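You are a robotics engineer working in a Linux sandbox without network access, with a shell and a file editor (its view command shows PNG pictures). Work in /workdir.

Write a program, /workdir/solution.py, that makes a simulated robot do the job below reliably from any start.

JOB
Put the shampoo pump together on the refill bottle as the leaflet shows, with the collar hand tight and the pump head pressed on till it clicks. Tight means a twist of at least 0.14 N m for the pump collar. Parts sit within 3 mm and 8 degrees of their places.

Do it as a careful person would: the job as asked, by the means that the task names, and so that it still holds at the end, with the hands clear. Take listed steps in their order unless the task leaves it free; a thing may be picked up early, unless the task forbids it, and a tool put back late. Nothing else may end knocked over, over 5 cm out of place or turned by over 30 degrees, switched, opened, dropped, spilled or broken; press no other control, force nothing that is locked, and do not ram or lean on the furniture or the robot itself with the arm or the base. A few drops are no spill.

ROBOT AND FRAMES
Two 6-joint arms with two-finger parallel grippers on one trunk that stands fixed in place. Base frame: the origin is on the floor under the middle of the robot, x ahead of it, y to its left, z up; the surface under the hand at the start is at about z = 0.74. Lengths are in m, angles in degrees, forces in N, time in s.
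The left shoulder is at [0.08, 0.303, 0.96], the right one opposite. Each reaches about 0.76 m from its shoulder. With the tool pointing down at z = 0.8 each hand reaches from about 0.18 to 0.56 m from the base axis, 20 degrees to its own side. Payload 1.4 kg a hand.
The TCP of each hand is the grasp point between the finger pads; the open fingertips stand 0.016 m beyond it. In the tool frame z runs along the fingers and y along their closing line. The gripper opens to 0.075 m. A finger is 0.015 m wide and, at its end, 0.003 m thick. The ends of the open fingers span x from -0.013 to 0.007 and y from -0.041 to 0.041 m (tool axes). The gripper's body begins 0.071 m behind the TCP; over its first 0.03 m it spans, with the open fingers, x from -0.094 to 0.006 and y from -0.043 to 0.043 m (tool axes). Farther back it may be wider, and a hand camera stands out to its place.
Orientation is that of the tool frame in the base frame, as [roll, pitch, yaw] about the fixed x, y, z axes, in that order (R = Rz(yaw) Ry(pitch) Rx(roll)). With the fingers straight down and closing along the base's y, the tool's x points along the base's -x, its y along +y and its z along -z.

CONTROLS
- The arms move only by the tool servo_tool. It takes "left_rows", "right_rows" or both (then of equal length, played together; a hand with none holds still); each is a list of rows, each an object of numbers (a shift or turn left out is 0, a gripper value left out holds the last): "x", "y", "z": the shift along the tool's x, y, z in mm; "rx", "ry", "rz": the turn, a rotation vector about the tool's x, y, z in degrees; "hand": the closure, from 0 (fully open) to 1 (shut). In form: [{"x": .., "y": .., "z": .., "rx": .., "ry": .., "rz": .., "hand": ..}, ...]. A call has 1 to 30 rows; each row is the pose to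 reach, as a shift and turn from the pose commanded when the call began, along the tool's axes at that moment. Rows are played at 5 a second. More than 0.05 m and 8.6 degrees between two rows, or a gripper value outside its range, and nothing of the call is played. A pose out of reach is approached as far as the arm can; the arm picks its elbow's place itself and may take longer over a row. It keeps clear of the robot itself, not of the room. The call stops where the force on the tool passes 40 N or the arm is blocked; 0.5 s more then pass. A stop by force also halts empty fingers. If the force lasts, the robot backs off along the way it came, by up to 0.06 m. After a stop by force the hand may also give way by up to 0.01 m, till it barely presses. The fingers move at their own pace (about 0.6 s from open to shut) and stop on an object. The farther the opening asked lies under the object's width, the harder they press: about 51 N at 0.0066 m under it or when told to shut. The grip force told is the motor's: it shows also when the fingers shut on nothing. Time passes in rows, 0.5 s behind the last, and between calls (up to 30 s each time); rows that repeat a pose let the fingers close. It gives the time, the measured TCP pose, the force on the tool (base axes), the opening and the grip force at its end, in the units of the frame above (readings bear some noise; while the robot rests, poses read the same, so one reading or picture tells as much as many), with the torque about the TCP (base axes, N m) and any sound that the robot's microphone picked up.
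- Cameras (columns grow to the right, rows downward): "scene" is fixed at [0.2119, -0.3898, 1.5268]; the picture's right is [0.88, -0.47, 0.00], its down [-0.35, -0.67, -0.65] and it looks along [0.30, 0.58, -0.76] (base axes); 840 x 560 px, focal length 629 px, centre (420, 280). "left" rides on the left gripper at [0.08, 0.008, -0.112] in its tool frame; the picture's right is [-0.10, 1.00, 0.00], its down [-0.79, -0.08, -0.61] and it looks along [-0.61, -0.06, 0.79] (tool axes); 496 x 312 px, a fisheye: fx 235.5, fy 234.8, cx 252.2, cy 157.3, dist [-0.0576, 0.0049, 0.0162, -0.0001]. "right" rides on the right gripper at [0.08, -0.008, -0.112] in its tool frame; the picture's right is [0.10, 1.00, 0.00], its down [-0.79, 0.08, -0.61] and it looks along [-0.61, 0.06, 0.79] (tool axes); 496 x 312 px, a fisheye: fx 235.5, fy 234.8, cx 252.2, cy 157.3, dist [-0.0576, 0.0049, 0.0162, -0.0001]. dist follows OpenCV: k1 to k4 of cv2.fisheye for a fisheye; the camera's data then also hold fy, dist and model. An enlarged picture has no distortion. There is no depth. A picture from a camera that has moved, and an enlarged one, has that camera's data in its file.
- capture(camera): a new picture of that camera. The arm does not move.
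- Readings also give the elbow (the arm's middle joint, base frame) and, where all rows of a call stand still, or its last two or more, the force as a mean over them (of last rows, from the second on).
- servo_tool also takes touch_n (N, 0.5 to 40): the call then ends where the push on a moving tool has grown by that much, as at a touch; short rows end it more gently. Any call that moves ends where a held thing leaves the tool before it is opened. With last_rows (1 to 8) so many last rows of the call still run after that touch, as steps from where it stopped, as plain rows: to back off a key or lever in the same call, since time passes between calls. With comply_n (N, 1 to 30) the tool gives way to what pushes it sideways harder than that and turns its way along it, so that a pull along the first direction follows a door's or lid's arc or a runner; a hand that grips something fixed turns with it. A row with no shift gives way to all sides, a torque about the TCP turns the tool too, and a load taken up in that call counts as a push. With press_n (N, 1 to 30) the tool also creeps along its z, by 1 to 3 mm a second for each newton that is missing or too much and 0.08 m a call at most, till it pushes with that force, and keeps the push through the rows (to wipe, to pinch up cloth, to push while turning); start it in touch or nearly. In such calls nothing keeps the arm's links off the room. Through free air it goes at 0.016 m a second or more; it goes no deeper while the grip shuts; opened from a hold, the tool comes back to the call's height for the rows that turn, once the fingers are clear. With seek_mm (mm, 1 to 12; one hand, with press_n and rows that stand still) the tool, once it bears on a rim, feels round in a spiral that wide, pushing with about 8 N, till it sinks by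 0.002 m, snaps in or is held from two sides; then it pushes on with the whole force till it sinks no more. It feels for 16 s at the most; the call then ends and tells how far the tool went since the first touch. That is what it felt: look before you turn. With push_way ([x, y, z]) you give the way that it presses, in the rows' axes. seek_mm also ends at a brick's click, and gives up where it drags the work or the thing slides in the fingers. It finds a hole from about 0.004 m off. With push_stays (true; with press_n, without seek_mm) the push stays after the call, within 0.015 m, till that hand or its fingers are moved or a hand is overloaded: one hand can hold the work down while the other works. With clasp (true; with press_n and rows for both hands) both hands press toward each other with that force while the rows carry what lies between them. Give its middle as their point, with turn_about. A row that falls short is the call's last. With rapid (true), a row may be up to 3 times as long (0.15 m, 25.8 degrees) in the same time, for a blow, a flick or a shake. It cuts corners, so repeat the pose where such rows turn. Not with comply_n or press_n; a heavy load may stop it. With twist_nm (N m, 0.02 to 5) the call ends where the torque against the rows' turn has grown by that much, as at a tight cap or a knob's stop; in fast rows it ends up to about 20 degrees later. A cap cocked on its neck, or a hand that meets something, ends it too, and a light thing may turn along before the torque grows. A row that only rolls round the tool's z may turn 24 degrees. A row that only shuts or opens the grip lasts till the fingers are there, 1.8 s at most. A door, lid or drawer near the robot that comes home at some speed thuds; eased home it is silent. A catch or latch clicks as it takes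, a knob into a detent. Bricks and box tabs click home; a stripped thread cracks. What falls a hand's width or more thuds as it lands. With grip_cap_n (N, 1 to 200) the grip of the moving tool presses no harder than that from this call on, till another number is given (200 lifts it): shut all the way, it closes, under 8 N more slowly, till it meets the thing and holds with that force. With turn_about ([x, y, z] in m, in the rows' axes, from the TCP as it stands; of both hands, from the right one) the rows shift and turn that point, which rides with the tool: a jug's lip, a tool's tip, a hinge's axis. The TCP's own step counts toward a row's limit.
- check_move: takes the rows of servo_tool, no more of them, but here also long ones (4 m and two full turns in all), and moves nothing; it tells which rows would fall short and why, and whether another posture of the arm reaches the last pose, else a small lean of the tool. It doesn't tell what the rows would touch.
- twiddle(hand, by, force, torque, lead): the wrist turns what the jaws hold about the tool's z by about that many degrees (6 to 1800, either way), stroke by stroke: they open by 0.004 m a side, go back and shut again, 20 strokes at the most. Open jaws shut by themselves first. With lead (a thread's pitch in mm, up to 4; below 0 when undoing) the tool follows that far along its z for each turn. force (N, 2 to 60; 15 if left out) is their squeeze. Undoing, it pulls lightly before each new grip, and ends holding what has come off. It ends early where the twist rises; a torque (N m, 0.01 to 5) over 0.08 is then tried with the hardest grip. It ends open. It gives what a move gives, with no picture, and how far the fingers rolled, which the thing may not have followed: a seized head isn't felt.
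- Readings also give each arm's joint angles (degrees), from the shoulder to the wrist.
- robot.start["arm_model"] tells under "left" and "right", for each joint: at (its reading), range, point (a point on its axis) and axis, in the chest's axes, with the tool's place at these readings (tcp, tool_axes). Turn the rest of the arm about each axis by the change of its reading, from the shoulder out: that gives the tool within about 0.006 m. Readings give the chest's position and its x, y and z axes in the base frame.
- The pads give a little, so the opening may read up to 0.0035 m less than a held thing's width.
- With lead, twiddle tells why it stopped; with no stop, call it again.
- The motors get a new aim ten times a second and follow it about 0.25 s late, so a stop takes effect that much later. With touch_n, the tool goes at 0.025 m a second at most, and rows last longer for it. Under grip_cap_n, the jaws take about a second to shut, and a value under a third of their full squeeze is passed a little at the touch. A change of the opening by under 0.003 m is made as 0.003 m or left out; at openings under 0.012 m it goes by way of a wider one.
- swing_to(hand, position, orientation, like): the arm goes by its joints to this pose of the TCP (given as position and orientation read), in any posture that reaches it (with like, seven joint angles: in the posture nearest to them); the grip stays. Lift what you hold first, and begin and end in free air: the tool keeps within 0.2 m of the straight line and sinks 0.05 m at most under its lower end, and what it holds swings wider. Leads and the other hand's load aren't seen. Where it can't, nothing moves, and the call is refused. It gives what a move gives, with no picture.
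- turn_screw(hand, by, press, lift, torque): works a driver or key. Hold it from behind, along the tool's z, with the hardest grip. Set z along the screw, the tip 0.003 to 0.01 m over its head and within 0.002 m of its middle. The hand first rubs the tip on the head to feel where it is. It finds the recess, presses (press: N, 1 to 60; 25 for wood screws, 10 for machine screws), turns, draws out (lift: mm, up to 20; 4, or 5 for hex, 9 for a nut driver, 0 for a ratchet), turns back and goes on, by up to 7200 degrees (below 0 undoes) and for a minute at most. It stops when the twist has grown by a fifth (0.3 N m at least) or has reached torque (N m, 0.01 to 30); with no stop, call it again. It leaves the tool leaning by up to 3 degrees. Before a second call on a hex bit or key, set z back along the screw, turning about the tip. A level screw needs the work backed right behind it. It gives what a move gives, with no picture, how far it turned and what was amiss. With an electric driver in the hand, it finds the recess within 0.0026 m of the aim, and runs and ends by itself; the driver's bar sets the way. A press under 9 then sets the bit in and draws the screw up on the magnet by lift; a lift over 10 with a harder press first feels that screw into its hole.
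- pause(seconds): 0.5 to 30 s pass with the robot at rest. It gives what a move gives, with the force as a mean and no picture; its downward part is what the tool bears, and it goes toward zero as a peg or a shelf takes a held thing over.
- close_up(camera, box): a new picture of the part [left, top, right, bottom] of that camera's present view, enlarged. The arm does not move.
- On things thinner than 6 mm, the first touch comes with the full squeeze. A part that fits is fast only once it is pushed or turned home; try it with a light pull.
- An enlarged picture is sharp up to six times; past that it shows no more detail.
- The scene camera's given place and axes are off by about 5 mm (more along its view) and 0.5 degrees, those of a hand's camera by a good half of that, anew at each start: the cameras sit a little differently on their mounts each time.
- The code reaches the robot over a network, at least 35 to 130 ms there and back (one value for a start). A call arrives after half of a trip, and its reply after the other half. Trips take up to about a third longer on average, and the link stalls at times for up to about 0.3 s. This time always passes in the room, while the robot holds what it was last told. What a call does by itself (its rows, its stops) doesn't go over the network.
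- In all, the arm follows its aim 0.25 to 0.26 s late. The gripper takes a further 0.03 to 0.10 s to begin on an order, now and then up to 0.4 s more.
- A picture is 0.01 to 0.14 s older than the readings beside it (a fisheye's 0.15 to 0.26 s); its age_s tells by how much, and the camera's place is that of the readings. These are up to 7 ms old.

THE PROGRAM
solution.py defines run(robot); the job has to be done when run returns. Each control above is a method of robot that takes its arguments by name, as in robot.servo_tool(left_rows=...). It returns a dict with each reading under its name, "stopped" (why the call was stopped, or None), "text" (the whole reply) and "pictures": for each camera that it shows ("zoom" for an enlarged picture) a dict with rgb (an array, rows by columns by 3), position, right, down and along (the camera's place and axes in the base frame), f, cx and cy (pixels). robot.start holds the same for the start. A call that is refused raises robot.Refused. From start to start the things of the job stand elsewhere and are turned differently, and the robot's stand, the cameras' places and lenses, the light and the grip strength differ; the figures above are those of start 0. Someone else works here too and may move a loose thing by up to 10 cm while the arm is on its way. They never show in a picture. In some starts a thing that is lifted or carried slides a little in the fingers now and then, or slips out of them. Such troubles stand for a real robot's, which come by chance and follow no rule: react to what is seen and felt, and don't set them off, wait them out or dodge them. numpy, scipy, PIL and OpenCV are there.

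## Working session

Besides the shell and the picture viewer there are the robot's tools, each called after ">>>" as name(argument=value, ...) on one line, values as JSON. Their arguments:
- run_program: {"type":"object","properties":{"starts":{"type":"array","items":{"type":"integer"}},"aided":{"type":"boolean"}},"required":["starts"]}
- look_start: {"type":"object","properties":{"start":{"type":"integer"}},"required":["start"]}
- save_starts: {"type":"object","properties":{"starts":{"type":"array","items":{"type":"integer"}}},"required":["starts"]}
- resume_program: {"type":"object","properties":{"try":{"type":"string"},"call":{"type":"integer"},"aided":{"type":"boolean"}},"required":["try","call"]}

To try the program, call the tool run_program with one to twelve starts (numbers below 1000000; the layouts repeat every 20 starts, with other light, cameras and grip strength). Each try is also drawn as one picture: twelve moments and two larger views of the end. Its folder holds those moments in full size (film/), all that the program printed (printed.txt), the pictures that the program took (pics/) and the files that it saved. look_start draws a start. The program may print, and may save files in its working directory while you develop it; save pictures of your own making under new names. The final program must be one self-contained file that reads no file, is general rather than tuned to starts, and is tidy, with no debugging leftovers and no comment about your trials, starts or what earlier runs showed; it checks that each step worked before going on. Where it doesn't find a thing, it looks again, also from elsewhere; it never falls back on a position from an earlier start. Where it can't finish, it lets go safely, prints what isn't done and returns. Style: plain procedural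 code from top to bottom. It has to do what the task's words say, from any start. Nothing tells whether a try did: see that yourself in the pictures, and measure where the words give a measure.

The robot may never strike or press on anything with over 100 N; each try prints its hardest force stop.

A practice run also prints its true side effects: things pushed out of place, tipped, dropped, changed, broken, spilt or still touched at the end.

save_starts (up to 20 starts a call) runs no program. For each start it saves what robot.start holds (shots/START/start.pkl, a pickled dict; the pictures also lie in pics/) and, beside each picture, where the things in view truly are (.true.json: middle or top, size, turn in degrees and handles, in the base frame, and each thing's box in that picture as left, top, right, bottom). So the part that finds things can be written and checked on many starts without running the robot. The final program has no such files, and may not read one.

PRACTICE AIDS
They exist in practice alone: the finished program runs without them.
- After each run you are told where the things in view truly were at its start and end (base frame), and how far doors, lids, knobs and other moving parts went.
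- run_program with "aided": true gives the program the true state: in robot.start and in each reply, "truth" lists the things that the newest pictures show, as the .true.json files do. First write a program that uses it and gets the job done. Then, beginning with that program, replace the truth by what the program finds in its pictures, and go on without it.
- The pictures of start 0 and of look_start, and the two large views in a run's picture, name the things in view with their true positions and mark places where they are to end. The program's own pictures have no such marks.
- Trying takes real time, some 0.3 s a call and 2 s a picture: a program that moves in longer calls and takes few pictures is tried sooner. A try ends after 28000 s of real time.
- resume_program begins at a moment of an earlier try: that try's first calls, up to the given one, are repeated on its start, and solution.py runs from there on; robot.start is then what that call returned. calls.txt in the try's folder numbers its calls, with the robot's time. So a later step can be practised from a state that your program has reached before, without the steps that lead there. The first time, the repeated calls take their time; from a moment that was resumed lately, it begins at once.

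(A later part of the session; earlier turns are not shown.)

```bash
cd /workdir && cat src/f_robot.py src/n_job.py
```

```text
# ---------------------------------------------------------------- driving the arms

PLAY = np.array([0.27, 0.66, 0.5, 0.45, 0.42, 0.4])  # how far friction lets each joint trail its command
DROOP = np.array([0, 0, 0.17, 0, 0, 0])
SHAKE = np.outer([1.6, -1.35, 1.1, -0.85, 0.6, -0.35, 0], PLAY * [1, 1, -1, 1, 1, 1])
STIFFNESS = np.array([80, 80, 80, 10, 10, 10]) * RAD  # N m per degree
JAWS = shift(y=1.2)  # the middle between the fingers, seen from the tool frame

arms = {}           # for each hand: its calibration, its last readings, its command and what it holds
places = {}         # the pose of each thing that is not in a hand
unsure = set()      # things that have to be looked for before they are taken
built = ["bottle"]  # the bottle and the parts that are on it
fixed = {}          # bodies that are only to be kept clear of
sounds = []         # what the microphone has picked up


def true_pose(hand, q):
    """Where the jaws really are when the motors read q."""
    arm = arms[hand]
    return arm["base"] @ forward(hand, q + arm["offset"] + sag(hand, q)) @ JAWS


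def tool(hand):
    return true_pose(hand, arms[hand]["q"])


def joints_for(hand, T, spare=2.0):
    """The motor angles that bring the jaws to T, or None where a joint would have less than spare left."""
    q = inverse(hand, inv(arms[hand]["base"]) @ T @ inv(JAWS))
    if q is None:
        return None
    q = q - arms[hand]["offset"]
    if (q < LOW + spare).any() or (q > HIGH - spare).any() or q[2] < ELBOW_BEND + 8 + spare:
        return None
    return q - sag(hand, q)


def note(reply):
    for hand, arm in arms.items():
        q = inverse(hand, read_pose(reply, hand))
        arm["q"] = read_joints(reply, hand) if q is None else q
        arm["opening"] = reply[hand + "_grip_width"] * 1000
    sounds.append(str(reply.get("heard", "")))
    return reply


def ease(robot, hand):
    """Set the hand's command to where the hand is, so that it is known again and presses on nothing."""
    arm = arms[hand]
    arm["command"] = q = arm["q"]
    T = forward(hand, q)
    angles = Rotation.from_matrix(T[:3, :3]).as_euler("xyz", degrees=True)
    try:
        note(robot.swing_to(hand=hand, position=(T[:3, 3] / 1000).tolist(), orientation=angles.tolist(),
                            like=np.insert(q, 2, 0).tolist()))
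    except robot.Refused:
        pass


def command(robot, paths, **options):
    """Send joint commands, one row each, for one or both hands. Returns the last reply."""
    count = max(len(path) for path in paths.values())
    for first in range(0, count, 30):
        rows = {}
        for hand, path in paths.items():
            start = inv(forward(hand, arms[hand]["command"]))
            part = [path[min(i, len(path) - 1)] for i in range(first, min(first + 30, count))]
            steps = [start @ forward(hand, q) for q in part]
            rows[hand + "_rows"] = [dict(zip(("x", "y", "z", "rx", "ry", "rz"), np.r_[T[:3, 3], rotvec(T)].tolist()))
                                    for T in steps]
            arms[hand]["command"] = part[-1]
        reply = note(robot.servo_tool(**rows, **options))
        if reply["stopped"]:
            for hand in paths:
                ease(robot, hand)
            break
    return reply


def follow(robot, paths, **options):
    """Take the joints through these angles, leading each by its play. Returns the last reply."""
    commands = {}
    for hand, path in paths.items():
        arm = arms[hand]
        last, lead, commands[hand] = arm["q"], arm["command"] + DROOP - arm["q"], []
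        for q in [*path, path[-1]]:
            lead = np.clip(lead + 8 * (q - last), -PLAY, PLAY)
            commands[hand].append(q - DROOP + lead)
            last = q
    return command(robot, commands, **options)


def paced(count):
    """Fractions of a way for count rows, starting and ending slowly."""
    t = np.arange(1, count + 1) / count
    return 0.45 * t + 0.55 * t * t * (3 - 2 * t)


def sweep(hand, start, end, speed=1.0):
    """Rows straight through joint space, none longer than a row may be."""
    poses = [forward(hand, start + (end - start) * t) for t in np.linspace(0, 1, 9)]
    steps = np.array([gap(a, b) for a, b in zip(poses, poses[1:])])
    count = 8 * max(norm(steps[:, :3]).max() / 30, norm(steps[:, 3:]).max() / 5.6) / speed
    return [start + (end - start) * t for t in paced(int(count) + 1)]


def glide(robot, hand, goal, pace=12.0, **options):
    """Move the jaws on a straight line, pace mm a row. Returns whether nothing stopped them."""
    start = tool(hand)
    step = gap(start, goal)
    count = int(max(norm(step[:3]) / pace, norm(step[3:]) / 3)) + 1
    path = [joints_for(hand, nudged(start, step * t), -1) for t in paced(count)]
    path = list(itertools.takewhile(lambda q: q is not None, path))
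    return bool(path) and not follow(robot, {hand: path}, **options)["stopped"] and len(path) == count


def settle(robot, hand, goal, point):
    """Shake the joints free of their friction till a point that rides with the jaws is near its place."""
    q, bias = joints_for(hand, goal, -1), 0
    for _ in range(4):
        if q is None or norm((at(tool(hand), point) - at(goal, point)) * [1, 1, 0.3]) < 0.7:
            return
        command(robot, {hand: list(q - DROOP + bias + SHAKE)})
        bias += 0.5 * (q - arms[hand]["q"])


def pressing(hand, T, force):
    """The joint angles to aim at for the fingertips at T to press straight down with a force."""
    q = joints_for(hand, T, -30)
    T, points, axes = chain(hand, q)
    return q - force * np.cross(axes, at(T, TIPS[:3, 3]) - points)[:, 2] / 1000 / STIFFNESS


def jaws(robot, hand, opening, force=0):
    """Open the jaws to a width, or shut them with a force."""
    options = {"grip_cap_n": force} if force else {}
    rows = [{"hand": float(np.clip(1 - opening / OPEN, 0, 1))}] * (4 if force else 1)
    arms[hand]["shut"] = bool(force)
    return note(robot.servo_tool(**{hand + "_rows": rows}, **options))


# ---------------------------------------------------------------- taking pictures

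def camera_pose(picture):
    u, _, v = np.linalg.svd(np.c_[picture["right"], picture["down"], picture["along"]])
    return pose(u @ v, np.array(picture["position"]) * 1000)


def bent(lens, angle):
    """How far from the middle of a fisheye picture, in focal lengths, a ray at this angle falls."""
    return angle * (1 + sum(k * angle ** (2 * i + 2) for i, k in enumerate(lens["dist"])))


def gripper(T, opening, margin=0.0):
    """The bodies of a gripper with their poses and margins."""
    fingers = [(FINGERS[side], T @ shift(y=side * opening / 2), margin / 3) for side in (-1, 1)]
    return fingers + [(PALM, T, margin)]


def locate_view(view):
    """Work out from a view's readings where its camera and the two grippers were."""
    hand, poses = view["hand"], {hand: true_pose(hand, q) for hand, (q, _) in view["readings"].items()}
    view["T"] = poses[hand] @ arms[hand]["mount"]
    other = OTHER[hand]
    view["hands"] = (gripper(poses[hand], view["readings"][hand][1], 1.5)
                     + gripper(poses[other], view["readings"][other][1], 5) + [(CAMERA, poses[other], 5)])
    return view


def close_up(robot, hand, point, radius):
    """An enlarged picture from a hand's camera of what lies within radius of a point, or None if out of view."""
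    arm = arms[hand]
    lens, p = arm["lens"], at(inv(tool(hand) @ arm["mount"]), point)
    height, width = lens["size"]
    middle = [lens["cx"], lens["cy"]] + lens["f"] * unit(p[:2]) * bent(lens, angle_between(p, UP) * RAD)
    if not (30 < middle[0] < width - 30 and 0 < middle[1] < height):
        return None
    half = np.clip(lens["f"] * np.arctan(radius / norm(p)), 41, 120)
    middle = np.clip(middle, half, [width - half, height - half])
    picture = robot.close_up(camera=hand, box=np.r_[middle - half, middle + half].round().astype(int).tolist())
    picture = picture["pictures"]["zoom"]
    return locate_view({"rgb": cv2.GaussianBlur(picture["rgb"], (0, 0), 0.8), "f": picture["f"], "cx": picture["cx"],
                        "cy": picture["cy"], "hand": hand, "table": table_tones(picture["rgb"], arm["table"]),
                        "stand": (hand, *arm["q"]), "doubt": np.array([1, 1, 1, 0.12, 0.12, 0.12]),
                        "readings": {h: (a["q"], a["opening"]) for h, a in arms.items()}})


def aimed(hand, eye, target, roll=0.0, lift=18.0):
    """The pose of the jaws at which the camera sees the target from eye, clear of the fingers."""
    along = unit(np.asarray(target, float) - eye)
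    right = unit(np.cross(UP, along + [1e-3, 0, 0]))
    right = unit(right - along * (right @ along))
    return pose(np.c_[right, np.cross(along, right), along], eye) @ rz(roll) @ rx(-lift) @ inv(arms[hand]["mount"])


# ---------------------------------------------------------------- the job

def mount(robot, name):
    """Put a part on the bottle."""
    hand = next((hand for hand in SIDE if name in arms[hand]["holds"]), None) or fetch(robot, name)
    bring(robot, hand, name)
    sounds.clear()
    try:
        insert(robot, hand, name)
    except RuntimeError:
        if gripping(hand):
            raise
    if name == "head":
        press_head(robot, hand)
    release(robot, hand)
    note(robot.pause(seconds=0.5))
    withdraw(robot, hand)
    if not seated(robot, hand, name):
        raise RuntimeError(f"the {name} is not in its place")
    built.append(name)


def swivel(hand, start, end, force=0.0):
    """Postures that take the jaws round the collar from one azimuth to another."""
    steps = paced(int(abs(end - start) / 5.5) + 1)
    return [pressing(hand, collar_grip(start + (end - start) * t), force) for t in steps]


def stroke(robot, hand, start, end):
    """Turn the collar by one stroke. Returns whether its twist rose."""
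    jaws(robot, hand, 0, FORCE["collar"])
    arms[hand]["width"] = SPOTS["collar"][0][1]
    check_grip(hand, "collar")
    reply = follow(robot, {hand: swivel(hand, start, end, 4)}, twist_nm=0.2)
    log("stroke", reply["stopped"], reply[hand + "_wrist_torque"], reply[hand + "_force"])  # DEBUG
    if not reply["stopped"]:
        ease(robot, hand)
    jaws(robot, hand, 62)
    return bool(reply["stopped"])


def tighten(robot):
    """Hold the bottle with one hand and screw the collar tight with the other."""
    for hand in SIDE:
        park(robot, hand)
    value, grasp, start, end = choose_hold()
    log("hold", value, grasp, start, end)  # DEBUG
    if value < -50:
        raise RuntimeError("the bottle cannot be held")
    holder, hand = grasp.hand, OTHER[grasp.hand]
    reach(robot, "bottle", grasp, (2, 0.7, 0.01, 0.01))
    ease(robot, holder)
    jaws(robot, hand, 62)
    travel(robot, hand, joints_for(hand, raised(collar_grip(start), 55)))
    stops = 0
    for _ in range(int(2000 / (start - end)) + 4):
        T = inspect(robot, hand, "collar", (1.5, 2, 1, 1))
        report("collar", "bottle")  # DEBUG
        if T is None:
            raise RuntimeError("the collar is not where it was")
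        if stops >= 2 and T[2, 3] < TIGHT + 2:
            break
        slide(robot, hand, collar_grip(start), 6)
        stops = stops + 1 if stroke(robot, hand, start, end) else 0
        follow(robot, {hand: swivel(hand, start - (start - heading(-tool(hand)[:3, 0]) + 20) % 360 + 20, start)})
    else:
        raise RuntimeError("the collar does not get tight")
    places["piston"] = places["bottle"] @ shift(z=SEATS["piston"].height)
    withdraw(robot, hand)
    park(robot, hand)
    release(robot, holder)
    withdraw(robot, holder)


def press_head(robot, hand):
    """Press the held head down till it clicks."""
    jaws(robot, hand, 0, 50)
    for force in range(5, 36, 5):
        height = at(tool(hand), arms[hand]["holds"]["head"][:3, 3])[2] - places["bottle"][2, 3]
        reply = follow(robot, {hand: [pressing(hand, on_axis(hand, "head", height), force)] * 2})
        log("press", force, height, reply[hand + "_force"], arms[hand]["opening"], sounds[-1])  # DEBUG
        close_up(robot, hand, mouth("collar"), 60), report("head", "piston", "bottle")  # DEBUG
        if "click" in "".join(sounds):
            break
    ease(robot, hand)


def clear_hands(robot):
    """Stand a held bottle down, open hands that carry nothing, and draw both arms back."""
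    for hand in SIDE:
        ease(robot, hand)
    for hand, arm in sorted(arms.items(), key=lambda item: -tool(item[0])[2, 3]):
        if arm["holds"] and not gripping(hand):
            fallen = next(iter(arm["holds"]))
            release(robot, hand)
            set_bottle(pose(places[fallen], np.r_[places[fallen][:2, 3], TABLE])) if fallen == "bottle" else lose(fallen)
        elif "bottle" in arm["holds"]:
            stand_bottle(robot, hand)
        elif arm["shut"] and not arm["holds"]:
            release(robot, hand, 14)
        if abs(arm["q"] - REST).max() > 5:
            withdraw(robot, hand, raised if arm["holds"] else backed)
            park(robot, hand)


def attempt(robot, step, *names):
    """Carry out a step. After a mishap, draw back, look afresh and try again."""
    for turn in range(5):
        try:
            if turn:
                unsure.update(["bottle", *names])
                clear_hands(robot)
                bring_bottle(robot)
            return step(robot, *names)
        except (RuntimeError, robot.Refused) as error:
            problem = str(error)
            log("PROBLEM", problem)  # DEBUG
    raise RuntimeError(problem)


def put_down(robot, hand):
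    """Lay what a hand holds on a free patch of the table."""
    points, bodies = laden(hand), obstacles(hand)
    for x, y, yaw in itertools.product((330, 280, 380), (150, 220, 290), range(0, 360, 45)):
        T = shift(x, SIDE[hand] * y) @ rz(yaw) @ ry(180)
        T = raised(T, TABLE + 1 - at(T, points)[:, 2].min())
        if rating(hand, [T, raised(T, 50)], points, bodies, 0) > -50:
            travel(robot, hand, joints_for(hand, raised(T, 50)))
            glide(robot, hand, T, 5)
            release(robot, hand)
            return withdraw(robot, hand)


def run(robot):
    steps = [("move the bottle into reach", bring_bottle), *((f"put on the {name}", mount, name) for name in PARTS[:-1]),
             ("tighten the collar", tighten), ("read the label", read_label), ("put on the head", mount, "head")]
    try:
        survey(robot)
        while steps:
            attempt(robot, *steps[0][1:])
            checkpoint(steps[0][0].split()[-1])  # DEBUG
            steps.pop(0)
        print("The pump is assembled.")
    except (RuntimeError, robot.Refused) as problem:
        print(f"Stopped: {problem}. Not done:", "; ".join(step[0] for step in steps))
    try:
        clear_hands(robot)
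        for hand in SIDE:
            if arms[hand]["holds"]:
                put_down(robot, hand)
    except (RuntimeError, robot.Refused) as problem:
        print(f"The hands could not be cleared: {problem}.")
```

```bash
cd /workdir && cat src/k_survey.py src/l_look.py
```

```text
# ---------------------------------------------------------------- the first look round

# Joint angles, well above everything on the table, that show it from many sides and turn every joint.
SURVEY = np.array([[-26, 33, 71, 70, 85, -62], [-13, -11, 136, 3, 75, -51], [23, -6, 134, 6, 106, -82],
                   [14, 39, 61, 79, 96, -20], [12, 29, 77, 65, 105, 50], [5, 13, 109, 20, 58, 71],
                   [-4, -22, 139, 19, 86, -1], [24, -31, 114, 73, 117, 53], [-25, 21, 106, 82, 56, 39]], float)


def wake(robot):
    for hand in SIDE:
        picture = robot.start["pictures"][hand]
        lens = {key: picture[key] for key in ("f", "fy", "cx", "cy", "dist")} | {"size": picture["rgb"].shape[:2]}
        arms[hand] = {"base": np.eye(4), "offset": np.zeros(6), "lens": lens, "holds": {}, "shut": False,
                      "mount": inv(read_pose(robot.start, hand) @ JAWS) @ camera_pose(picture)}
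    note(robot.start)
    for hand in SIDE:
        ease(robot, hand)


def look_round(robot):
    """Take both hands through the survey poses. Returns fisheye shots for calibration and enlarged views."""
    shots, views = [], []
    for step, (left, right) in enumerate([(REST, REST), *zip(SURVEY, np.roll(SURVEY, -4, 0))]):
        follow(robot, {hand: sweep(hand, arms[hand]["q"], q) for hand, q in zip(SIDE, (left, right))})
        note(robot.pause(seconds=0.5))
        for hand, s in SIDE.items():
            rgb = robot.capture(camera=hand)["pictures"][hand]["rgb"]
            shots.append({"hand": hand, "q": arms[hand]["q"], "grey": cv2.cvtColor(rgb, cv2.COLOR_RGB2GRAY)})
            if step == 0:
                arms[hand]["table"] = np.median(tones(rgb[10:90, 150:350]), (0, 1))
                arms[hand]["mount doubt"] = 0.4 if fit_mount(robot, hand) else 3
            else:
                views += [close_up(robot, hand, [500, s * y, TABLE], 170) for y in (90, 350)]
    return shots, [view for view in views if view]


def survey(robot):
    """Look round, calibrate the arms, and enter everything that is seen in places."""
    wake(robot)
    shots, views = look_round(robot)
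    spots = calibrate(shots)
    for hand, arm in arms.items():
        arm["table"] = np.median([tones(view["rgb"][::8, ::8]) for view in views if view["hand"] == hand], (0, 1, 2))
    for view in views:
        locate_view(view)["table"] = table_tones(view["rgb"], arms[view["hand"]]["table"])
    fixed.update(deck=(DECK, np.eye(4), 1.0), leaflet=find_leaflet(spots))
    find_boards(views)
    for name in ("bottle", "collar", "piston", "seal", "barrel", "head", "spring", "ball"):
        T, support = find(views, name)
        if support > SEEN:
            places[name] = T
        if support < 0.65:
            unsure.add(name)
    fixed["leaflet"] = find_leaflet(at(level(), spots))


# ---------------------------------------------------------------- going places and looking at things

def travel(robot, hand, *goals):
    """Take an arm on a clear way to the first of these postures that it can get to."""
    way = next((way for goal in goals if goal is not None and (way := route(hand, goal))), None)
    if way is None:
        raise RuntimeError(f"the {hand} arm has no clear way")
    path = [q for a, b in itertools.pairwise([arms[hand]["q"], *way]) for q in sweep(hand, a, b)]
    if follow(robot, {hand: path})["stopped"] or abs(arms[hand]["q"] - way[-1]).max() > 6:
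        log("  off", hand, arms[hand]["q"], way[-1])  # DEBUG
        raise RuntimeError(f"the {hand} arm did not get through")


def park(robot, hand):
    if abs(arms[hand]["q"] - REST).max() > 5:
        travel(robot, hand, REST)


def viewpoints(hand, target, distances, elevations, bodies):
    """Clear postures in which a hand's camera faces a target: joint angles, and where the camera then is."""
    points, found = laden(hand), []
    for away, azimuth, elevation in itertools.product(distances, range(0, 360, 20), elevations):
        eye = target + at(rz(azimuth) @ ry(-elevation), [away, 0, 0])
        postures = [joints_for(hand, aimed(hand, eye, target, roll), 6) for roll in range(-135, 181, 45)]
        for q in sorted((q for q in postures if q is not None), key=lambda q: norm(q - REST)):
            if clearance(hand, q, points, bodies, 18) >= 18:
                found.append((q, eye))
                break
    return found


def exposure(points, eye, bodies):
    """The share of the points that an eye sees past the bodies."""
    seen = np.ones(len(points), bool)
    for body, T, margin in bodies:
        seen[seen] = ~hidden(points[seen], eye, body, T, min(margin, 2))
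    return seen.mean()


def next_view(robot, hand, options, target, eyes):
    """Go to the viewpoint that adds most to those in eyes. Options hold joint angles, eye and exposure."""
    def worth(option):
        q, eye, seen = option
        fresh = min([angle_between(eye - target, other - target) for other in eyes] + [65]) / 65
        return seen * fresh - abs(q - arms[hand]["q"]).max() / 600 - norm(eye - target) / 1000

    for q, eye, _ in sorted(options, key=worth, reverse=True)[:5]:
        if route(hand, q) is not None:
            travel(robot, hand, q)
            eyes.append(eye)
            return True
    return False


def look_at(robot, hand, name, middle, radius):
    """Enlarged views from three sides of the place where a thing is sought."""
    park(robot, OTHER[hand])
    points, others = middle + disc(min(radius / 2, 25), 0), around(name, *built * (name in built))
    elevations, options = (25, 40) if name == "bottle" else (38, 55, 72), []
    for away in (165, 240, 330):
        if len(options) < 6:
            options += [(q, eye, exposure(points, eye, others))
                        for q, eye in viewpoints(hand, middle, [away + 0.7 * radius], elevations, obstacles(hand))]
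    eyes = []
    views = [close_up(robot, hand, middle, radius) for _ in range(3) if next_view(robot, hand, options, middle, eyes)]
    return [view for view in views if view]


def middle_of(name, T=None):
    return at(places[name] if T is None else T, BODIES[name]["middle"])


def set_bottle(T):
    """Enter the bottle, with all that is on it, upright at the place and turn of T."""
    T = shift(*T[:3, 3]) @ rz(heading(T[:3, 0]))
    change = T @ inv(places.get("bottle", T))
    places.update({name: change @ places.get(name, T) for name in built})


def search(robot, hand, name, middle, radius, least):
    """Look for a thing within radius of a point, and enter it where it is seen. Returns whether it is."""
    views = look_at(robot, hand, name, middle, radius)
    T, support = find(views, name, middle[:2] + [[-radius], [radius]]) if len(views) > 1 else (None, 0)
    if support > least and name == "bottle":
        set_bottle(pose(places.get(name, T), T[:3, 3]))
    elif support > least:
        places[name] = T
    return support > least


def locate(robot, name):
    """Measure a thing from close by. Where it is not where it was, search farther and farther from there."""
    def looker(middle, turn=0):
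        hands = sorted(free_hands(), key=lambda hand: -SIDE[hand] * middle[1])
        return hands[turn % len(hands)]

    near = BODIES[name]["radius"] + 25
    last = middle_of(name) if name in places else np.array([480, 300 if name in PARTS[:4] else -100, TABLE + 20])
    tiles = [np.array([x, y, last[2]]) for x in (310, 530) for y in (-300, -110, 90, 290, 470)]
    found = name in places and search(robot, looker(last), name, last, near, SEEN + 0.05)
    for turn, middle in [(0, last), (1, last), *((0, tile) for tile in sorted(tiles, key=lambda t: norm(t - last)))]:
        found = found or (search(robot, looker(middle, turn), name, middle, 140, 0.3)
                          and search(robot, looker(middle_of(name), turn), name, middle_of(name), near, SEEN))
    if not found:
        raise RuntimeError(f"the {name} is nowhere to be seen")
    unsure.discard(name)
    report(name)  # DEBUG


def views_of(robot, hand, middle, radius):
    """What a hand's camera shows of a place, and the other one's if that is near. The first sets the frame."""
    views = [close_up(robot, eye, middle, radius) for eye in (hand, OTHER[hand])
             if norm((tool(eye) @ arms[eye]["mount"])[:3, 3] - middle) < 380]
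    return [dict(view, doubt=view["doubt"] * (0.2 if view["hand"] == hand else 2)) for view in views if view]


def refit(robot, hand, name, doubt):
    """Correct the place of a thing that a hand is about to take, by that hand's picture."""
    middle, radius = middle_of(name), BODIES[name]["radius"] + 12
    if name == "bottle":
        middle, radius = at(places[name], 90 * UP), 55
    view = close_up(robot, hand, middle, radius)
    views = [dict(view, doubt=view["doubt"] / 5)] if view else []
    poses, support, _ = fit_hard(views, {name: guess(name, places[name], doubt)}, around(name), name, 8)
    log("refit", name, support[name], gap(places[name], poses[name]))  # DEBUG
    if support[name] < SEEN - 0.1 * (name in ("ball", "spring")):
        raise RuntimeError(f"the {name} is not where it was")
    if name in built:
        set_bottle(shift(*middle_of(name, poses[name]) - middle_of(name)) @ places["bottle"])
    else:
        places[name] = poses[name]


def mouth(name):
    """The middle of the top of a thing on the bottle."""
    return at(places[name], UP * 2 * BODIES[name]["middle"][2])


def watch(robot, hand, name):
    """Take the other hand's camera to where it sees from the side how a held part goes onto the bottle."""
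    watcher, target, q = OTHER[hand], mouth(SEATS[name].base), arms[hand]["q"]
    foot = at(tool(hand), arms[hand]["holds"][name][:3, 3])
    down = joints_for(hand, shift(z=TABLE + SEATS[name].drop - 10 - foot[2]) @ tool(hand), -30)
    postures = [q for q in (q, down, joints_for(hand, shift(z=45) @ tool(hand), -30)) if q is not None]
    bodies = obstacles(watcher) + [body for q in postures[1:] for body in arm_bodies(hand, q, 65)]
    screen = [body for q in postures[:2] for body in arm_bodies(hand, q, arms[hand]["opening"])]
    points = np.vstack([target + disc(14, 0, count=8), target + disc(9, 12, count=8)])
    options = [(q, eye, exposure(points, eye, screen))
               for q, eye in viewpoints(watcher, target, (200, 260), (6, 18, 30), bodies)]
    seen = next_view(robot, watcher, options, target, [(tool(hand) @ arms[hand]["mount"])[:3, 3]])
    log("watch", seen, len(options), arms[watcher]["q"])  # DEBUG


def measure(robot, hand, name, doubt):
    """Measure a held part against the part that it goes onto. Returns its pose in the bottle's frame."""
    base, T = SEATS[name].base, tool(hand) @ arms[hand]["holds"][name]
    bottom, top = mouth(base) - 12 * UP, at(T, UP * 2 * BODIES[name]["middle"][2])
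    views = views_of(robot, hand, (bottom + top) / 2, norm(top - bottom) / 2 + 22)
    slack = (1.5, 0.3, 1.5, 0.01, 0.01, 0.01) if name == "ball" else (2.5, 0.5, 2.5, 1.5, 5, 3)
    guesses = {name: (BODIES[name], T, tool(hand) @ TIPS, np.array(slack) * doubt),
               base: guess(base, places[base], np.array([2.5, 2, 0.3, 0.01]) * doubt)}
    poses, support, _ = fit_hard(views, guesses, around(base), name, 14 * (name != "ball"))
    if support[base] < SEEN:
        poses, support, _ = fit_hard(views, guesses | {name: (BODIES[name], poses[name], *guesses[name][2:])},
                                     around(base), base)
    log("measure", name, support, "held", gap(T, poses[name]), "base", gap(places[base], poses[base]))  # DEBUG
    if support[base] < SEEN:
        raise RuntimeError(f"the {base} is not where it was")
    if support[name] < 0.3 and name != "ball":
        raise RuntimeError(f"the {name} is not seen in the hand")
    arms[hand]["holds"][name] = inv(tool(hand)) @ poses[name]
    set_bottle(shift(*at(poses[base], at(inv(places[base]), mouth(base))) - mouth(base)) @ places["bottle"])
    return inv(places["bottle"]) @ poses[name]


def inspect(robot, hand, name, doubt=(1.5, 4, 4, 4)):
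    """Measure how a part sits on the bottle, and enter it there. Returns its pose in the bottle's frame, or None."""
    base = "barrel" if name in ("spring", "piston") else "collar" if name == "head" else "bottle"
    top = max(mouth(name)[2], mouth(base)[2])
    views = views_of(robot, hand, np.r_[places["bottle"][:2, 3], top - 25], 50)
    guesses = {name: guess(name, places[name], doubt), base: guess(base, places[base], (2.5, 2, 0.3, 0.01))}
    poses, support, _ = fit_hard(views, guesses, around(name, base), name)
    T = shift(*middle_of(base) - middle_of(base, poses[base])) @ poses[name]
    log("inspect", name, support, inv(places["bottle"]) @ T, "base", gap(places[base], poses[base]))  # DEBUG
    if min(support.values()) < SEEN:
        return None
    places[name] = T
    set_bottle(shift(*middle_of(base, poses[base]) - middle_of(base)) @ places["bottle"])
    return inv(places["bottle"]) @ places[name]


def read_label(robot):
    """Find from its label how the bottle is turned."""
    views = []
    for hand in free_hands():
        views += look_at(robot, hand, "bottle", at(places["bottle"], 50 * UP), 60)
        yaw, plainness = label_yaw(views, places["bottle"]) if views else (0, 0)
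        log("label", yaw, plainness, heading(places["bottle"][:3, 0]))  # DEBUG
        if plainness > 0.25:
            return set_bottle(pose(rz(yaw), places["bottle"][:3, 3]))
    raise RuntimeError("the label is not to be seen")
```

```bash
cd /workdir && cat src/m_hands.py dev/hook.py dev/fake.py
```

```text
# ---------------------------------------------------------------- taking and placing things

def slide(robot, hand, goal, pace=10.0):
    if not glide(robot, hand, goal, pace):
        raise RuntimeError(f"the {hand} hand was stopped short")


def gripping(hand):
    """Whether the jaws stand as wide as the thing that they were shut on."""
    return -5 < arms[hand]["opening"] - arms[hand]["width"] < 4


def check_grip(hand, name):
    if not gripping(hand):
        log("opening", arms[hand]["opening"], arms[hand]["width"])  # DEBUG
        raise RuntimeError(f"the {name} is not in the hand")


def reach(robot, name, grasp, doubt, back=backed):
    """Shut the jaws on a thing, looking at it on the way in."""
    hand = grasp.hand
    jaws(robot, hand, grasp.opening)
    travel(robot, hand, joints_for(hand, back(places[name] @ grasp.pose, hover(name))))
    for away in (hover(name) / 2, 0):
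        refit(robot, hand, name, doubt)
        slide(robot, hand, back(places[name] @ grasp.pose, away), 6)
    log("at grasp", gap(tool(hand), places[name] @ grasp.pose))  # DEBUG
    jaws(robot, hand, 0, FORCE[name])
    log("gripped", arms[hand]["opening"], DEV["reply"][hand + "_finger_force"])  # DEBUG
    arms[hand]["width"] = grasp.width
    check_grip(hand, name)


def take(robot, name, grasp, doubt, back=backed):
    """Grasp a thing, and enter it in the hand, centred between the jaws."""
    reach(robot, name, grasp, doubt, back)
    frame = inv(tool(grasp.hand))
    frame = shift(y=-at(frame @ places[name], grasp.pose[2, 3] * UP)[1]) @ frame
    arms[grasp.hand]["holds"] = {part: frame @ places.pop(part) for part in (built if name in built else [name])}


def release(robot, hand, play=22.0):
    """Open the jaws by so much, and enter what they held where it then is."""
    places.update({name: tool(hand) @ H for name, H in arms[hand]["holds"].items()})
    arms[hand]["holds"] = {}
    jaws(robot, hand, arms[hand]["opening"] + play)


def withdraw(robot, hand, back=backed):
    """Draw a hand back till it and its load are clear of everything, or as far as the arm reaches."""
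    points, bodies = laden(hand), obstacles(hand)
    for away in range(45, 200, 15):
        q = joints_for(hand, back(tool(hand), away))
        if q is None or clearance(hand, q, points, bodies, 14) >= 14:
            break
    glide(robot, hand, back(tool(hand), away), 9)


def low_way(hand, goal):
    """Postures on the lowest clear way by which a hand can carry the bottle upright to goal, or None."""
    start, points = tool(hand), laden(hand)
    bodies = [(body, T, margin + 4) for body, T, margin in obstacles(hand)]
    step = gap(start, goal)
    aside = unit(np.cross(UP, step[:3]))
    for lift, bow in itertools.product((10, 24, 45, 70, 100), (0, 20, -20, 45, -45, 75, -75)):
        poses = [shift(*UP * lift + aside * bow * np.sin(np.pi * t)) @ nudged(start, step * t) for t in paced(24)]
        path = [joints_for(hand, T) for T in poses]
        if all(q is not None and clearance(hand, q, points, bodies) > (3 if 3 <= i <= 20 else -2)
               for i, q in enumerate(path)):
            log("carry", lift, bow)  # DEBUG
            return [pressing(hand, T, -4) for T in [raised(start, lift * t) for t in paced(lift // 6 + 2)] + poses]
    return None


def stand_bottle(robot, hand):
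    """Lower the held bottle onto the table and let go of it."""
    foot = at(tool(hand), arms[hand]["holds"]["bottle"][:3, 3])
    glide(robot, hand, raised(tool(hand), TABLE - 2 - foot[2]), 4)
    release(robot, hand)
    set_bottle(pose(places["bottle"], np.r_[middle_of("bottle")[:2], TABLE]))
    withdraw(robot, hand)


def bring_bottle(robot):
    """Stand the bottle on a free spot that both hands reach well, unless it is on one."""
    if "bottle" in unsure or "bottle" not in places:
        locate(robot, "bottle")
    spots = [np.array([x, y, TABLE]) for y in (0, 20, -20, 45, -45) for x in (380, 362, 398)]
    if min(norm(spot - places["bottle"][:3, 3]) for spot in spots) < 15:
        return
    spot = max(spots, key=lambda spot: room(spot + BODIES["bottle"]["skin"], things(*built), 0, 12))
    goal = pose(places["bottle"], spot)
    for hand in SIDE:
        park(robot, hand)
    value, grasp, _ = choose_grasp("bottle", goal)
    if value < -50:
        raise RuntimeError("the bottle cannot be taken")
    take(robot, "bottle", grasp, (2, 0.7, 0.01, 0.01))
    way = low_way(grasp.hand, goal @ inv(arms[grasp.hand]["holds"]["bottle"]))
    if way is None or follow(robot, {grasp.hand: way})["stopped"]:
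        raise RuntimeError("the bottle could not be carried")
    check_grip(grasp.hand, "bottle")
    stand_bottle(robot, grasp.hand)
    refit(robot, grasp.hand, "bottle", (3, 0.7, 0.01, 0.01))


def hand_over(robot, name, giver, meeting_pose, taking):
    """Hold a part out and pass it to the other hand."""
    travel(robot, giver, joints_for(giver, meeting_pose))
    check_grip(giver, name)
    places[name] = tool(giver) @ arms[giver]["holds"][name]
    refit(robot, giver, name, (2, 2, 4, 4))
    take(robot, name, taking, (2.5, 2.5, 3, 3), drawn)
    arms[giver]["holds"] = {}
    release(robot, giver, 12)
    slide(robot, giver, drawn(tool(giver), 50), 8)


def fetch(robot, name):
    """Find a part and take it in a grasp in which it can be put on the bottle. Returns the hand."""
    if name in unsure or name not in places:
        locate(robot, name)
    for hand in SIDE:
        park(robot, hand)
    goal, taking = places["bottle"] @ shift(z=SEATS[name].height), None
    value, grasp, stance = choose_grasp(name, goal)
    log("grasp", name, value, grasp)  # DEBUG
    if value < -50:
        value, grasp, taking, stance, meeting_pose = choose_handover(name, goal)
        log("handover", value, grasp, taking, meeting_pose)  # DEBUG
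    if value < -50:
        raise RuntimeError(f"the {name} cannot be taken")
    places[name] = stance
    take(robot, name, grasp, (2, 0.7, 0.01, 0.01) if name == "ball" else (2, 0.7, 2, 2))
    withdraw(robot, grasp.hand, raised)
    check_grip(grasp.hand, name)
    if taking:
        hand_over(robot, name, grasp.hand, meeting_pose, taking)
    return (taking or grasp).hand


def bring(robot, hand, name):
    """Carry a part over the bottle."""
    park(robot, OTHER[hand])
    G, goal = inv(arms[hand]["holds"][name]), places["bottle"] @ shift(z=SEATS[name].height)
    ratings = ways_to_leave(hand, name, goal, G, arms[hand]["width"], -10)
    over = raised(goal, stack_top() + 12 - goal[2, 3])
    azimuths = [0] if name == "head" else [AZIMUTHS[k] for k in np.argsort(-ratings)[:4] if ratings[k] > -50]
    travel(robot, hand, *(joints_for(hand, over @ rz(azimuth) @ G, 0) for azimuth in azimuths))
    check_grip(hand, name)


def on_axis(hand, name, height):
    """The pose of the jaws that holds a part in line at a height over the bottle's foot.

    The collar has to find the piston, which may lean, before it finds the barrel.
    """
    H, centre = arms[hand]["holds"][name], mouth(SEATS[name].base)
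    if name == "collar":
        centre += ramp(height, 134, 140) * (mouth("piston") - centre)
    R = (tool(hand) @ H)[:3, :3]
    R = places["bottle"] if name == "head" else tipping(R[:, 2], UP) @ R
    return pose(R, (*centre[:2], places["bottle"][2, 3] + height)) @ inv(H)


def leading_point(name):
    """The point on a part's axis at which its close fit begins."""
    return UP * (stack_top() - places["bottle"][2, 3] - SEATS[name].entry)


def line_up(robot, hand, name, height, within):
    """Bring a held part in line at this height, measuring till it is within so many mm."""
    for turn in range(7):
        check_grip(hand, name)
        measure(robot, hand, name, 0.5 if turn else 1)
        goal, point = on_axis(hand, name, height), at(arms[hand]["holds"][name], leading_point(name))
        miss, tilt = at(goal, point) - at(tool(hand), point), norm(gap(tool(hand), goal)[3:])
        log("  miss", miss, tilt)  # DEBUG
        if norm(miss[:2]) < within + 0.2 * turn and abs(miss[2]) < 5 and tilt < 2.5:
            return
        slide(robot, hand, goal, 5)
        if within < 2:
            settle(robot, hand, goal, point)
    raise RuntimeError(f"the {name} could not be lined up")


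def lower(robot, hand, name, end, pace):
    """Lower a held part in line to a height."""
    start = at(tool(hand), arms[hand]["holds"][name][:3, 3])[2] - places["bottle"][2, 3]
    heights = start + (end - start) * paced(int(abs(end - start) / pace) + 2)
    path = [joints_for(hand, on_axis(hand, name, height), -1) for height in heights]
    if any(q is None for q in path) or follow(robot, {hand: path})["stopped"]:
        raise RuntimeError(f"the {name} could not be lowered")
    check_grip(hand, name)


def insert(robot, hand, name):
    """Line a held part up and lower it into its place, again and again till it is seen to be in."""
    seat = SEATS[name]
    watch(robot, hand, name)
    if leading_point(name)[2] > 5:
        line_up(robot, hand, name, seat.entry + leading_point(name)[2] + 12, 3.5)
        lower(robot, hand, name, seat.entry + 9, 5)
    for _ in range(5):
        line_up(robot, hand, name, seat.entry + 9, 2 if name in ("ball", "barrel") else 1)
        end = min(lowest(name, inv(arms[hand]["holds"][name]), arms[hand]["width"]), seat.drop - 3)
        lower(robot, hand, name, end - 2.5 * (end < seat.height + 1), 2.5)
        T = measure(robot, hand, name, 0.8)
        off = norm((at(places["bottle"] @ T, leading_point(name)) - mouth(seat.base))[:2])
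        log("  lowered to", end, T, "off", off, DEV["reply"][hand + "_force"]), report(name, "bottle")  # DEBUG
        if T[2, 3] < seat.drop and off < 3.5 and angle_between(T[:3, 2], UP) < 8:
            return
        slide(robot, hand, raised(tool(hand), seat.entry + 9 - T[2, 3]), 5)
    raise RuntimeError(f"the {name} does not go in")


def seated(robot, hand, name):
    """Whether a part that has been let go sits in its place. The ball and the spring sink out of sight."""
    nominal = places["bottle"] @ shift(z=SEATS[name].height)
    if name in ("ball", "spring"):
        T = inspect(robot, hand, name) if name == "spring" else None
        good = "thud" not in "".join(sounds) and (T is None or T[2, 3] < SEATS[name].height + 15)
    else:
        left_at, places[name] = places[name], nominal
        if (T := inspect(robot, hand, name)) is None:
            places[name] = left_at
            T = inspect(robot, hand, name, (2, 8, 6, 6))
        good = T is not None and T[2, 3] < SEATS[name].height + 3 and T[2, 2] > np.cos((12 if name == "piston" else 6) * RAD)
    if good and name in PARTS[:4]:
        places[name] = places["bottle"] @ shift(z=SEATS[name].height)
    if not good and T is None:
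        lose(name)
    report(name, "bottle")  # DEBUG
    return good


def lose(name):
    """Enter a thing that has fallen as lying somewhere below where it was."""
    places[name] = raised(places[name], TABLE - at(places[name], BODIES[name]["skin"])[:, 2].min())
    unsure.add(name)
import pickle,time,os,traceback,sys,copy,re
np.set_printoptions(precision=2,suppress=True,linewidth=200,legacy='1.25')
DEV={'calls':0,'time':0,'truth':{},'first':{},'t0':time.time(),'gauge':np.eye(4),'n':0,'dyn':[]}
NAMES={'bottle':'refill bottle','seal':'neck seal','barrel':'pump barrel','ball':'valve ball','spring':'pump spring','piston':'piston','collar':'pump collar','head':'pump head','valve board':'valve board','plunger board':'plunger board'}
START=int(re.search(r'start(\d+)',os.getcwd()).group(1)) if 'start' in os.getcwd() else 0
def fmt(a):
    if isinstance(a,float): return '%.2f'%a
    if isinstance(a,dict): return '{'+', '.join(f'{k}: {fmt(v)}' for k,v in a.items())+'}'
    if isinstance(a,(list,tuple)): return '['+', '.join(map(fmt,a))+']'
    if isinstance(a,np.ndarray) and a.shape==(4,4): return '<%s z%s y%.0f>'%(a[:3,3].round(1),a[:3,2].round(2),heading(a[:3,0]))
    return str(a)
def log(*a):
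    with open('log.txt','a') as f: f.write('%d %.0fs '%(DEV['calls'],DEV['time'])+' '.join(map(fmt,a))+'\n')
def keep_truth(r):
    t=r.get('truth')
    if t:
        for x in (t['things'] if isinstance(t,dict) and 'things' in t else t):
            if isinstance(x,dict): DEV['truth'][x['name']]=dict(x,call=DEV['calls']);DEV['first'].setdefault(x['name'],x)
def report(*names):
    for n in names:
        t=DEV['truth'].get(NAMES[n])
        if t:
            c=np.array(t['centre'])*1e3
            log('   TRUTH',n,c,'tilt',t['tilt'],'yaw',t['yaw'],'z',np.array(t['foot_top_z'])*1e3-740,'age',DEV['calls']-t['call'],*(('err',at(inv(DEV['gauge']),middle_of(n))-c,'tilt',angle_between(places[n][:3,2],UP)) if n in places else ()),{k:v for k,v in t.items() if k not in ('name','centre','size','yaw','tilt','foot_top_z','box','call')} or '')
class Spy:
    def __init__(s,robot): s.robot=robot;s.start=robot.start;s.Refused=robot.Refused;keep_truth(robot.start)
    def __getattr__(s,name):
        def call(**k):
            DEV['calls']+=1
            try: r=getattr(s.robot,name)(**k)
            except s.Refused as e:
                log('REFUSED',name,str(e)[:300]);raise
            DEV['time']=r.get('time',DEV['time']);keep_truth(r)
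            if 'left_position' in r:
                DEV['reply']={k:v for k,v in r.items() if k not in('pictures','truth')}
                DEV['dyn'].append((DEV['calls'],name,{h:a.get('command') for h,a in arms.items()},DEV['reply']))
                other=[l for l in r['text'].split('\n') if l and not re.match(r'(left|right|time|chest)',l)]
                if other and name!='swing_to': log('   SAID',name,' | '.join(other)[:500])
            return r
        return call
def dump(name,obj):
    with open(name,'wb') as f: pickle.dump(obj,f)
def checkpoint(tag):
    dump('state_%s.pkl'%tag,dict(arms=arms,places=places,fixed=fixed,built=built,unsure=unsure,dev={k:DEV[k] for k in ('calls','time','truth','first','gauge')},extra=DEV.get('extra')))
    log('CHECKPOINT',tag)
def restore(path):
    d=pickle.load(open(path,'rb'));arms.update(d['arms']);places.update(d['places']);fixed.update(d['fixed']);built[:]=d['built'];unsure.update(d['unsure']);DEV.update(d['dev']);DEV['extra']=d['extra']
def cached(robot):
    P,A,Gg,L=pickle.load(open(f'/workdir/data/found{START}.pkl','rb'))
    wake(robot)
    for h in SIDE: arms[h].update({k:A[h][k] for k in ('base','offset','mount','table')})
    places.update(P);fixed['leaflet']=(solid('white',blocks=L[0]['pieces'],spacing=50),*L[1:]);DEV['gauge']=Gg
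    fixed['deck']=(DECK,np.eye(4),1.0)
    follow(robot,{h:sweep(h,arms[h]['q'],REST) for h in SIDE})
def pack(v): return {**{k:x for k,x in v.items() if k!='hands'},'rgb':cv2.imencode('.jpg',v['rgb'],[1,97])[1]}
def bodyname(b): return next((n for n in LOOKS if LOOKS[n] is b or BODIES[n] is b),'post' if b is POST else None)
_fit,_find=fit,find
def overlay(v,cam,things,others):
    v=dict(v,T=cam);im=v['rgb'].copy()
    for body,T in things:
        p,t,a,free=visible_edges(v,body,T,[*v['hands'],*others,*[(b,U,0) for b,U in things if U is not T]])
        for u,f in zip(project(v,p),free): cv2.circle(im,tuple(u.round().astype(int).tolist()),1,(0,255,0) if f else (255,255,0),-1)
    return im
def keep(kind,views,names,things,cams,others,**more):
    DEV['n']+=1;os.makedirs('ov',exist_ok=True);tag='ov/%04d_%s_%s'%(DEV['calls'],kind,'_'.join(map(str,names)))
    if len(views)>5 or not views: return
    cv2.imwrite(tag+'.jpg',np.hstack([overlay(v,cams.get(v['stand'],v['T']),things,others) for v in views])[...,::-1],[1,88])
    dump(tag+'.pkl',dict(views=[pack(v) for v in views],arms=arms,places=places,built=built,truth=DEV['truth'],gauge=DEV['gauge'],others=[(bodyname(b),T,m) for b,T,m in others],**more))
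_fit_hard=fit_hard
def fit_hard(views,guesses,others,*a,**k):
    r=_fit_hard(views,guesses,others,*a,**k)
    if 1:
        keep('fit',views,list(guesses),[(guesses[n][0],r[0][n]) for n in guesses],r[2],others,guesses={n:(bodyname(g[0]),*g[1:]) for n,g in guesses.items()},result=r)
    return r
def find(views,name,*a,**k):
    DEV['finding']=True
    try: T,sup=_find(views,name,*a,**k)
    finally: DEV['finding']=False
    keep('find',views,[name],[(LOOKS[name],T)] if T is not None else [],{},around(name),args=a,result=T)
    log('found',name,T,sup)
    return T,sup
def hooked(f):
    def g(robot):
        try: f(Spy(robot))
        except Exception:
            log(traceback.format_exc());print(traceback.format_exc()[-200:])
        log('real',time.time()-DEV['t0'],'cpu',time.process_time());dump('dyn.pkl',DEV['dyn'])
    return g

def gauge():
    names=[n for n in places if NAMES[n] in DEV['truth']]
    A=np.array([np.array(DEV['truth'][NAMES[n]]['centre'])*1e3 for n in names]);B=np.array([middle_of(n) for n in names])
    ok=norm(A-B)<25;a=A[ok]-A[ok].mean(0);b=B[ok]-B[ok].mean(0);yaw=np.degrees(np.arctan2((a[:,0]*b[:,1]-a[:,1]*b[:,0]).sum(),(a[:,:2]*b[:,:2]).sum()))
    DEV['gauge']=shift(*B[ok].mean(0)[:2])@rz(yaw)@shift(*-A[ok].mean(0)[:2]);log('survey errors',dict(zip(names,at(inv(DEV['gauge']),B)-A)),'unsure',unsure)
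_survey=survey
def survey(robot):
    _survey(robot)
    if DEV['truth']: gauge()
    checkpoint('survey')
"""Dry run of solution.py on a kinematic robot with perfect perception: python3 fake.py START"""
import os,sys,pickle,numpy as np
k=sys.argv[1];os.makedirs(f'/tmp/fake_start{k}',exist_ok=True);os.chdir(f'/tmp/fake_start{k}');open('log.txt','w')
exec(compile(open('/workdir/solution.py').read(),'/workdir/solution.py','exec'))
class Fake:
    class Refused(Exception): pass
    def __init__(s):
        s.start=pickle.load(open(f'/workdir/shots/{k}/start.pkl','rb'));s.T={h:read_pose(s.start,h) for h in SIDE};s.w={h:75 for h in SIDE};s.t=0
        s.truth=list(pickle.load(open(f'/workdir/data/survey{k}.pkl','rb'))['truth'].values())
    def reply(s):
        r={'stopped':None,'text':'','time':s.t,'truth':s.truth}
        for h,T in s.T.items():
            r.update({h+'_position':T[:3,3]/1e3,h+'_orientation':Rotation.from_matrix(T[:3,:3]).as_euler('xyz',degrees=True),h+'_grip_width':s.w[h]/1e3,h+'_force':[0,0,0],h+'_mean force':[0,0,0],h+'_finger_force':0,h+'_wrist_torque':[0,0,0]})
        return r
    def servo_tool(s,**k):
        for h in SIDE:
            T0=last=s.T[h];rows=k.get(h+'_rows',[]);assert len(rows)<=30
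            for r in rows:
                T=T0@pose(rot([r.get(a,0) for a in('rx','ry','rz')]),[r.get(a,0) for a in 'xyz']);g=gap(last,T);assert norm(g[:3])<50 and norm(g[3:])<8.6,g;last=T
                if 'hand' in r: s.w[h]=75*(1-r['hand']) if r['hand']<1 or 'grip_cap_n' not in k else s.width
            s.T[h]=last
        s.t+=.7+.2*max(len(k.get(h+'_rows',[])) for h in SIDE);return s.reply()
    def swing_to(s,**k): return s.reply()
    def twiddle(s,**k): return s.reply()
    def pause(s,**k): return s.reply()
    def close_up(s,**k): s.t+=.1;DEV['pics']=DEV.get('pics',0)+1;return {'pictures':{'zoom':{'rgb':np.full((496,496,3),100,np.uint8),'f':900,'cx':248,'cy':248}}}
R=Fake();PLAY*=0;DROOP*=0;SHAKE*=0;STIFFNESS*=1e3
def find(views,name,*a,**kw): return places[name],1.
def fit(views,g,*a,**kw): return {n:x[1] for n,x in g.items()},{n:1. for n in g},{}
def fit_hard(views,g,others,name,*a):
    r=fit(views,g)
    if name=='spring' and 'spring' in places and 'barrel' in g: r[1]['spring']=0
    return r
def label_yaw(v,T): return DEV['truth']['refill bottle']['yaw'],1
def report(*a): pass
def checkpoint(t): log('CHECK',t,'cpu',time.process_time())
def survey(robot):
    cached(robot)
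    if START==4: places['barrel']=pickle.load(open('/workdir/data/bak/found4.pkl','rb'))[0]['barrel']
_reach,_stroke=reach,stroke
def reach(robot,name,grasp,*a,**kw): R.width=grasp.width;return _reach(robot,name,grasp,*a,**kw)
def stroke(robot,hand,a,b):
    R.width=45.8;_stroke(robot,hand,a,b);d=min((a-b)/120,places['collar'][2,3]-TABLE-TIGHT);places['collar']=raised(places['collar'],-d);return d<.1
_jaws=jaws
def jaws(robot,hand,o,f=0):
    if f and arms[hand]['holds']: R.width=arms[hand]['width']
    return _jaws(robot,hand,o,f)
run(R);print(k,'sim',R.t,'calls',DEV['calls'],'pics',DEV.get('pics'),'cpu',time.process_time(),flush=True)
```

```bash
cd /workdir && cat dev/p1.py | head -40; cat dev/lib.py; tail -30 /tmp/fake_start0/log.txt | cut -c1-220
```

```text
from lib import *
def world(k):
    d=pickle.load(open(f'/workdir/data/survey{k}.pkl','rb'))
    P,A,Gg,L=pickle.load(open(f'/workdir/data/found{k}.pkl','rb'))
    arms.clear();arms.update(A);places.clear();places.update(P);fixed.clear();fixed['leaflet']=(solid('white',blocks=L[0]['pieces'],spacing=50),*L[1:])
    for a in arms.values(): a.update(holds={},q=REST,command=REST,opening=75)
    for n in ('seal','collar'):
        if places[n][2,2]<0: places[n]=places[n]@shift(z=2*BODIES[n]['middle'][2])@rx(180)
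    places['ball']=Gg@shift(*np.array(d['truth']['valve ball']['centre'])*1e3-[0,0,6.5])
    places['bottle']=pose(rz(d['truth']['refill bottle']['yaw']),places['bottle'][:3,3])
    built[:]=['bottle']
    return d
if __name__=='__main__':
  for k in [int(a) for a in sys.argv[1:] if a!='-v']:
    world(k);print('==',k);home=places['bottle'];spot=pose(home,(370,0,740))
    t=time.time();r=choose_grasp('bottle',spot,False)
    if r is None: print('NONE bottle')
    places['bottle']=spot
    for n in PARTS:
        seat=spot@shift(z=SEATS[n][1]);r=choose_grasp(n,seat,n=='head')
        if r is None: print('NONE',n,fmt(places[n]))
        places[n]=seat;built.append(n)
    if choose_grasp('bottle',home,True) is None: print('NONE back')
    print('t %.1f'%(time.time()-t),flush=True)
import glob,pickle,sys,os,time
for f in sorted(glob.glob('/workdir/src/*.py')): exec(compile(open(f).read(),f,'exec'))
np.set_printoptions(precision=2,suppress=True,linewidth=200)
VERB='-v' in sys.argv
def fmt(a):
    if isinstance(a,np.ndarray) and a.shape==(4,4): return '<%s z%s>'%(a[:3,3].round(1),a[:3,2].round(2))
    if isinstance(a,(tuple,list)): return '['+' '.join(map(fmt,a))+']'
    if isinstance(a,dict): return '{'+', '.join(f'{k}: {fmt(v)}' for k,v in a.items())+'}'
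    return '%.2f'%a if isinstance(a,float) else str(a)
def log(*a):
    if VERB: print(*map(fmt,a))
def sheet(ims,name='/workdir/pics/v.png',cols=4,size=400):
    ims=[cv2.resize(i,(size,size),interpolation=cv2.INTER_AREA) for i in ims]
    while len(ims)%cols: ims.append(np.zeros_like(ims[0]))
    cv2.imwrite(name,np.vstack([np.hstack(ims[i:i+cols]) for i in range(0,len(ims),cols)])[...,::-1])
def dump(*a): pass
def overlay(view,things,cam=None,others=()):
    v=dict(view,T=view['T'] if cam is None else cam);im=cv2.resize(view['rgb'],None,fx=2,fy=2,interpolation=cv2.INTER_CUBIC)
    for body,T in things:
        p,t,a,free=visible_edges(v,body,T,[*view['hands'],*others,*[(b,U,0) for b,U in things if U is not T]])
        for u,f in zip(project(v,p),free): cv2.circle(im,tuple((u*2+.5).round().astype(int).tolist()),1,(0,255,0) if f else (255,255,0),-1)
    return im
NAMES={'bottle':'refill bottle','seal':'neck seal','barrel':'pump barrel','ball':'valve ball','spring':'pump spring','piston':'piston','collar':'pump collar','head':'pump head','valve board':'valve board','plunger board':'plunger board'}
def load(k):
    d=pickle.load(open(f'/workdir/data/survey{k}.pkl','rb'))
    arms.clear();arms.update(d['arms']);places.clear();fixed.clear()
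    for v in d['views']: v['rgb']=cv2.imdecode(v['rgb'],1);locate_view(v)
    return d
157 271s refit bottle 1.00 [ 0.  0.  0. -0. -0.  0.]
159 273s refit bottle 1.00 [ 0.  0.  0. -0. -0.  0.]
160 276s at grasp [ 0.04 -0.01  0.03 -0.   -0.01  0.  ]
161 277s gripped 57.20 0
163 278s PROBLEM the right arm has no clear way
175 304s hold 10.67 [left, <[ 7.9 -2.3 83.7] z[-0.91  0.26 -0.31] y164>, 57.20, 75.00] 330.00 290.00
178 310s refit bottle 1.00 [ 0.  0.  0.  0. -0.  0.]
180 312s refit bottle 1.00 [ 0.  0.  0. -0. -0.  0.]
181 315s at grasp [ 0.04 -0.01  0.03 -0.   -0.01  0.  ]
182 316s gripped 57.20 0
184 317s PROBLEM the right arm has no clear way
196 343s hold 10.67 [left, <[ 7.9 -2.3 83.7] z[-0.91  0.26 -0.31] y164>, 57.20, 75.00] 330.00 290.00
199 349s refit bottle 1.00 [ 0.  0.  0. -0. -0.  0.]
201 351s refit bottle 1.00 [ 0.  0.  0.  0. -0.  0.]
202 354s at grasp [ 0.04 -0.01  0.03 -0.   -0.01  0.  ]
203 355s gripped 57.20 0
205 356s PROBLEM the right arm has no clear way
217 382s hold 10.67 [left, <[ 7.9 -2.3 83.7] z[-0.91  0.26 -0.31] y164>, 57.20, 75.00] 330.00 290.00
220 387s refit bottle 1.00 [ 0.  0.  0.  0. -0.  0.]
222 390s refit bottle 1.00 [ 0.  0.  0. -0.  0.  0.]
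223 393s at grasp [ 0.04 -0.01  0.03 -0.   -0.01  0.  ]
224 394s gripped 57.20 0
226 395s PROBLEM the right arm has no clear way
238 421s hold 10.67 [left, <[ 7.9 -2.3 83.7] z[-0.91  0.26 -0.31] y164>, 57.20, 75.00] 330.00 290.00
241 426s refit bottle 1.00 [ 0.  0.  0.  0. -0.  0.]
243 429s refit bottle 1.00 [0. 0. 0. 0. 0. 0.]
244 432s at grasp [ 0.04 -0.01  0.03 -0.   -0.01  0.  ]
245 433s gripped 57.20 0
247 434s PROBLEM the right arm has no clear way
252 443s real 30.48 cpu 31.72
```

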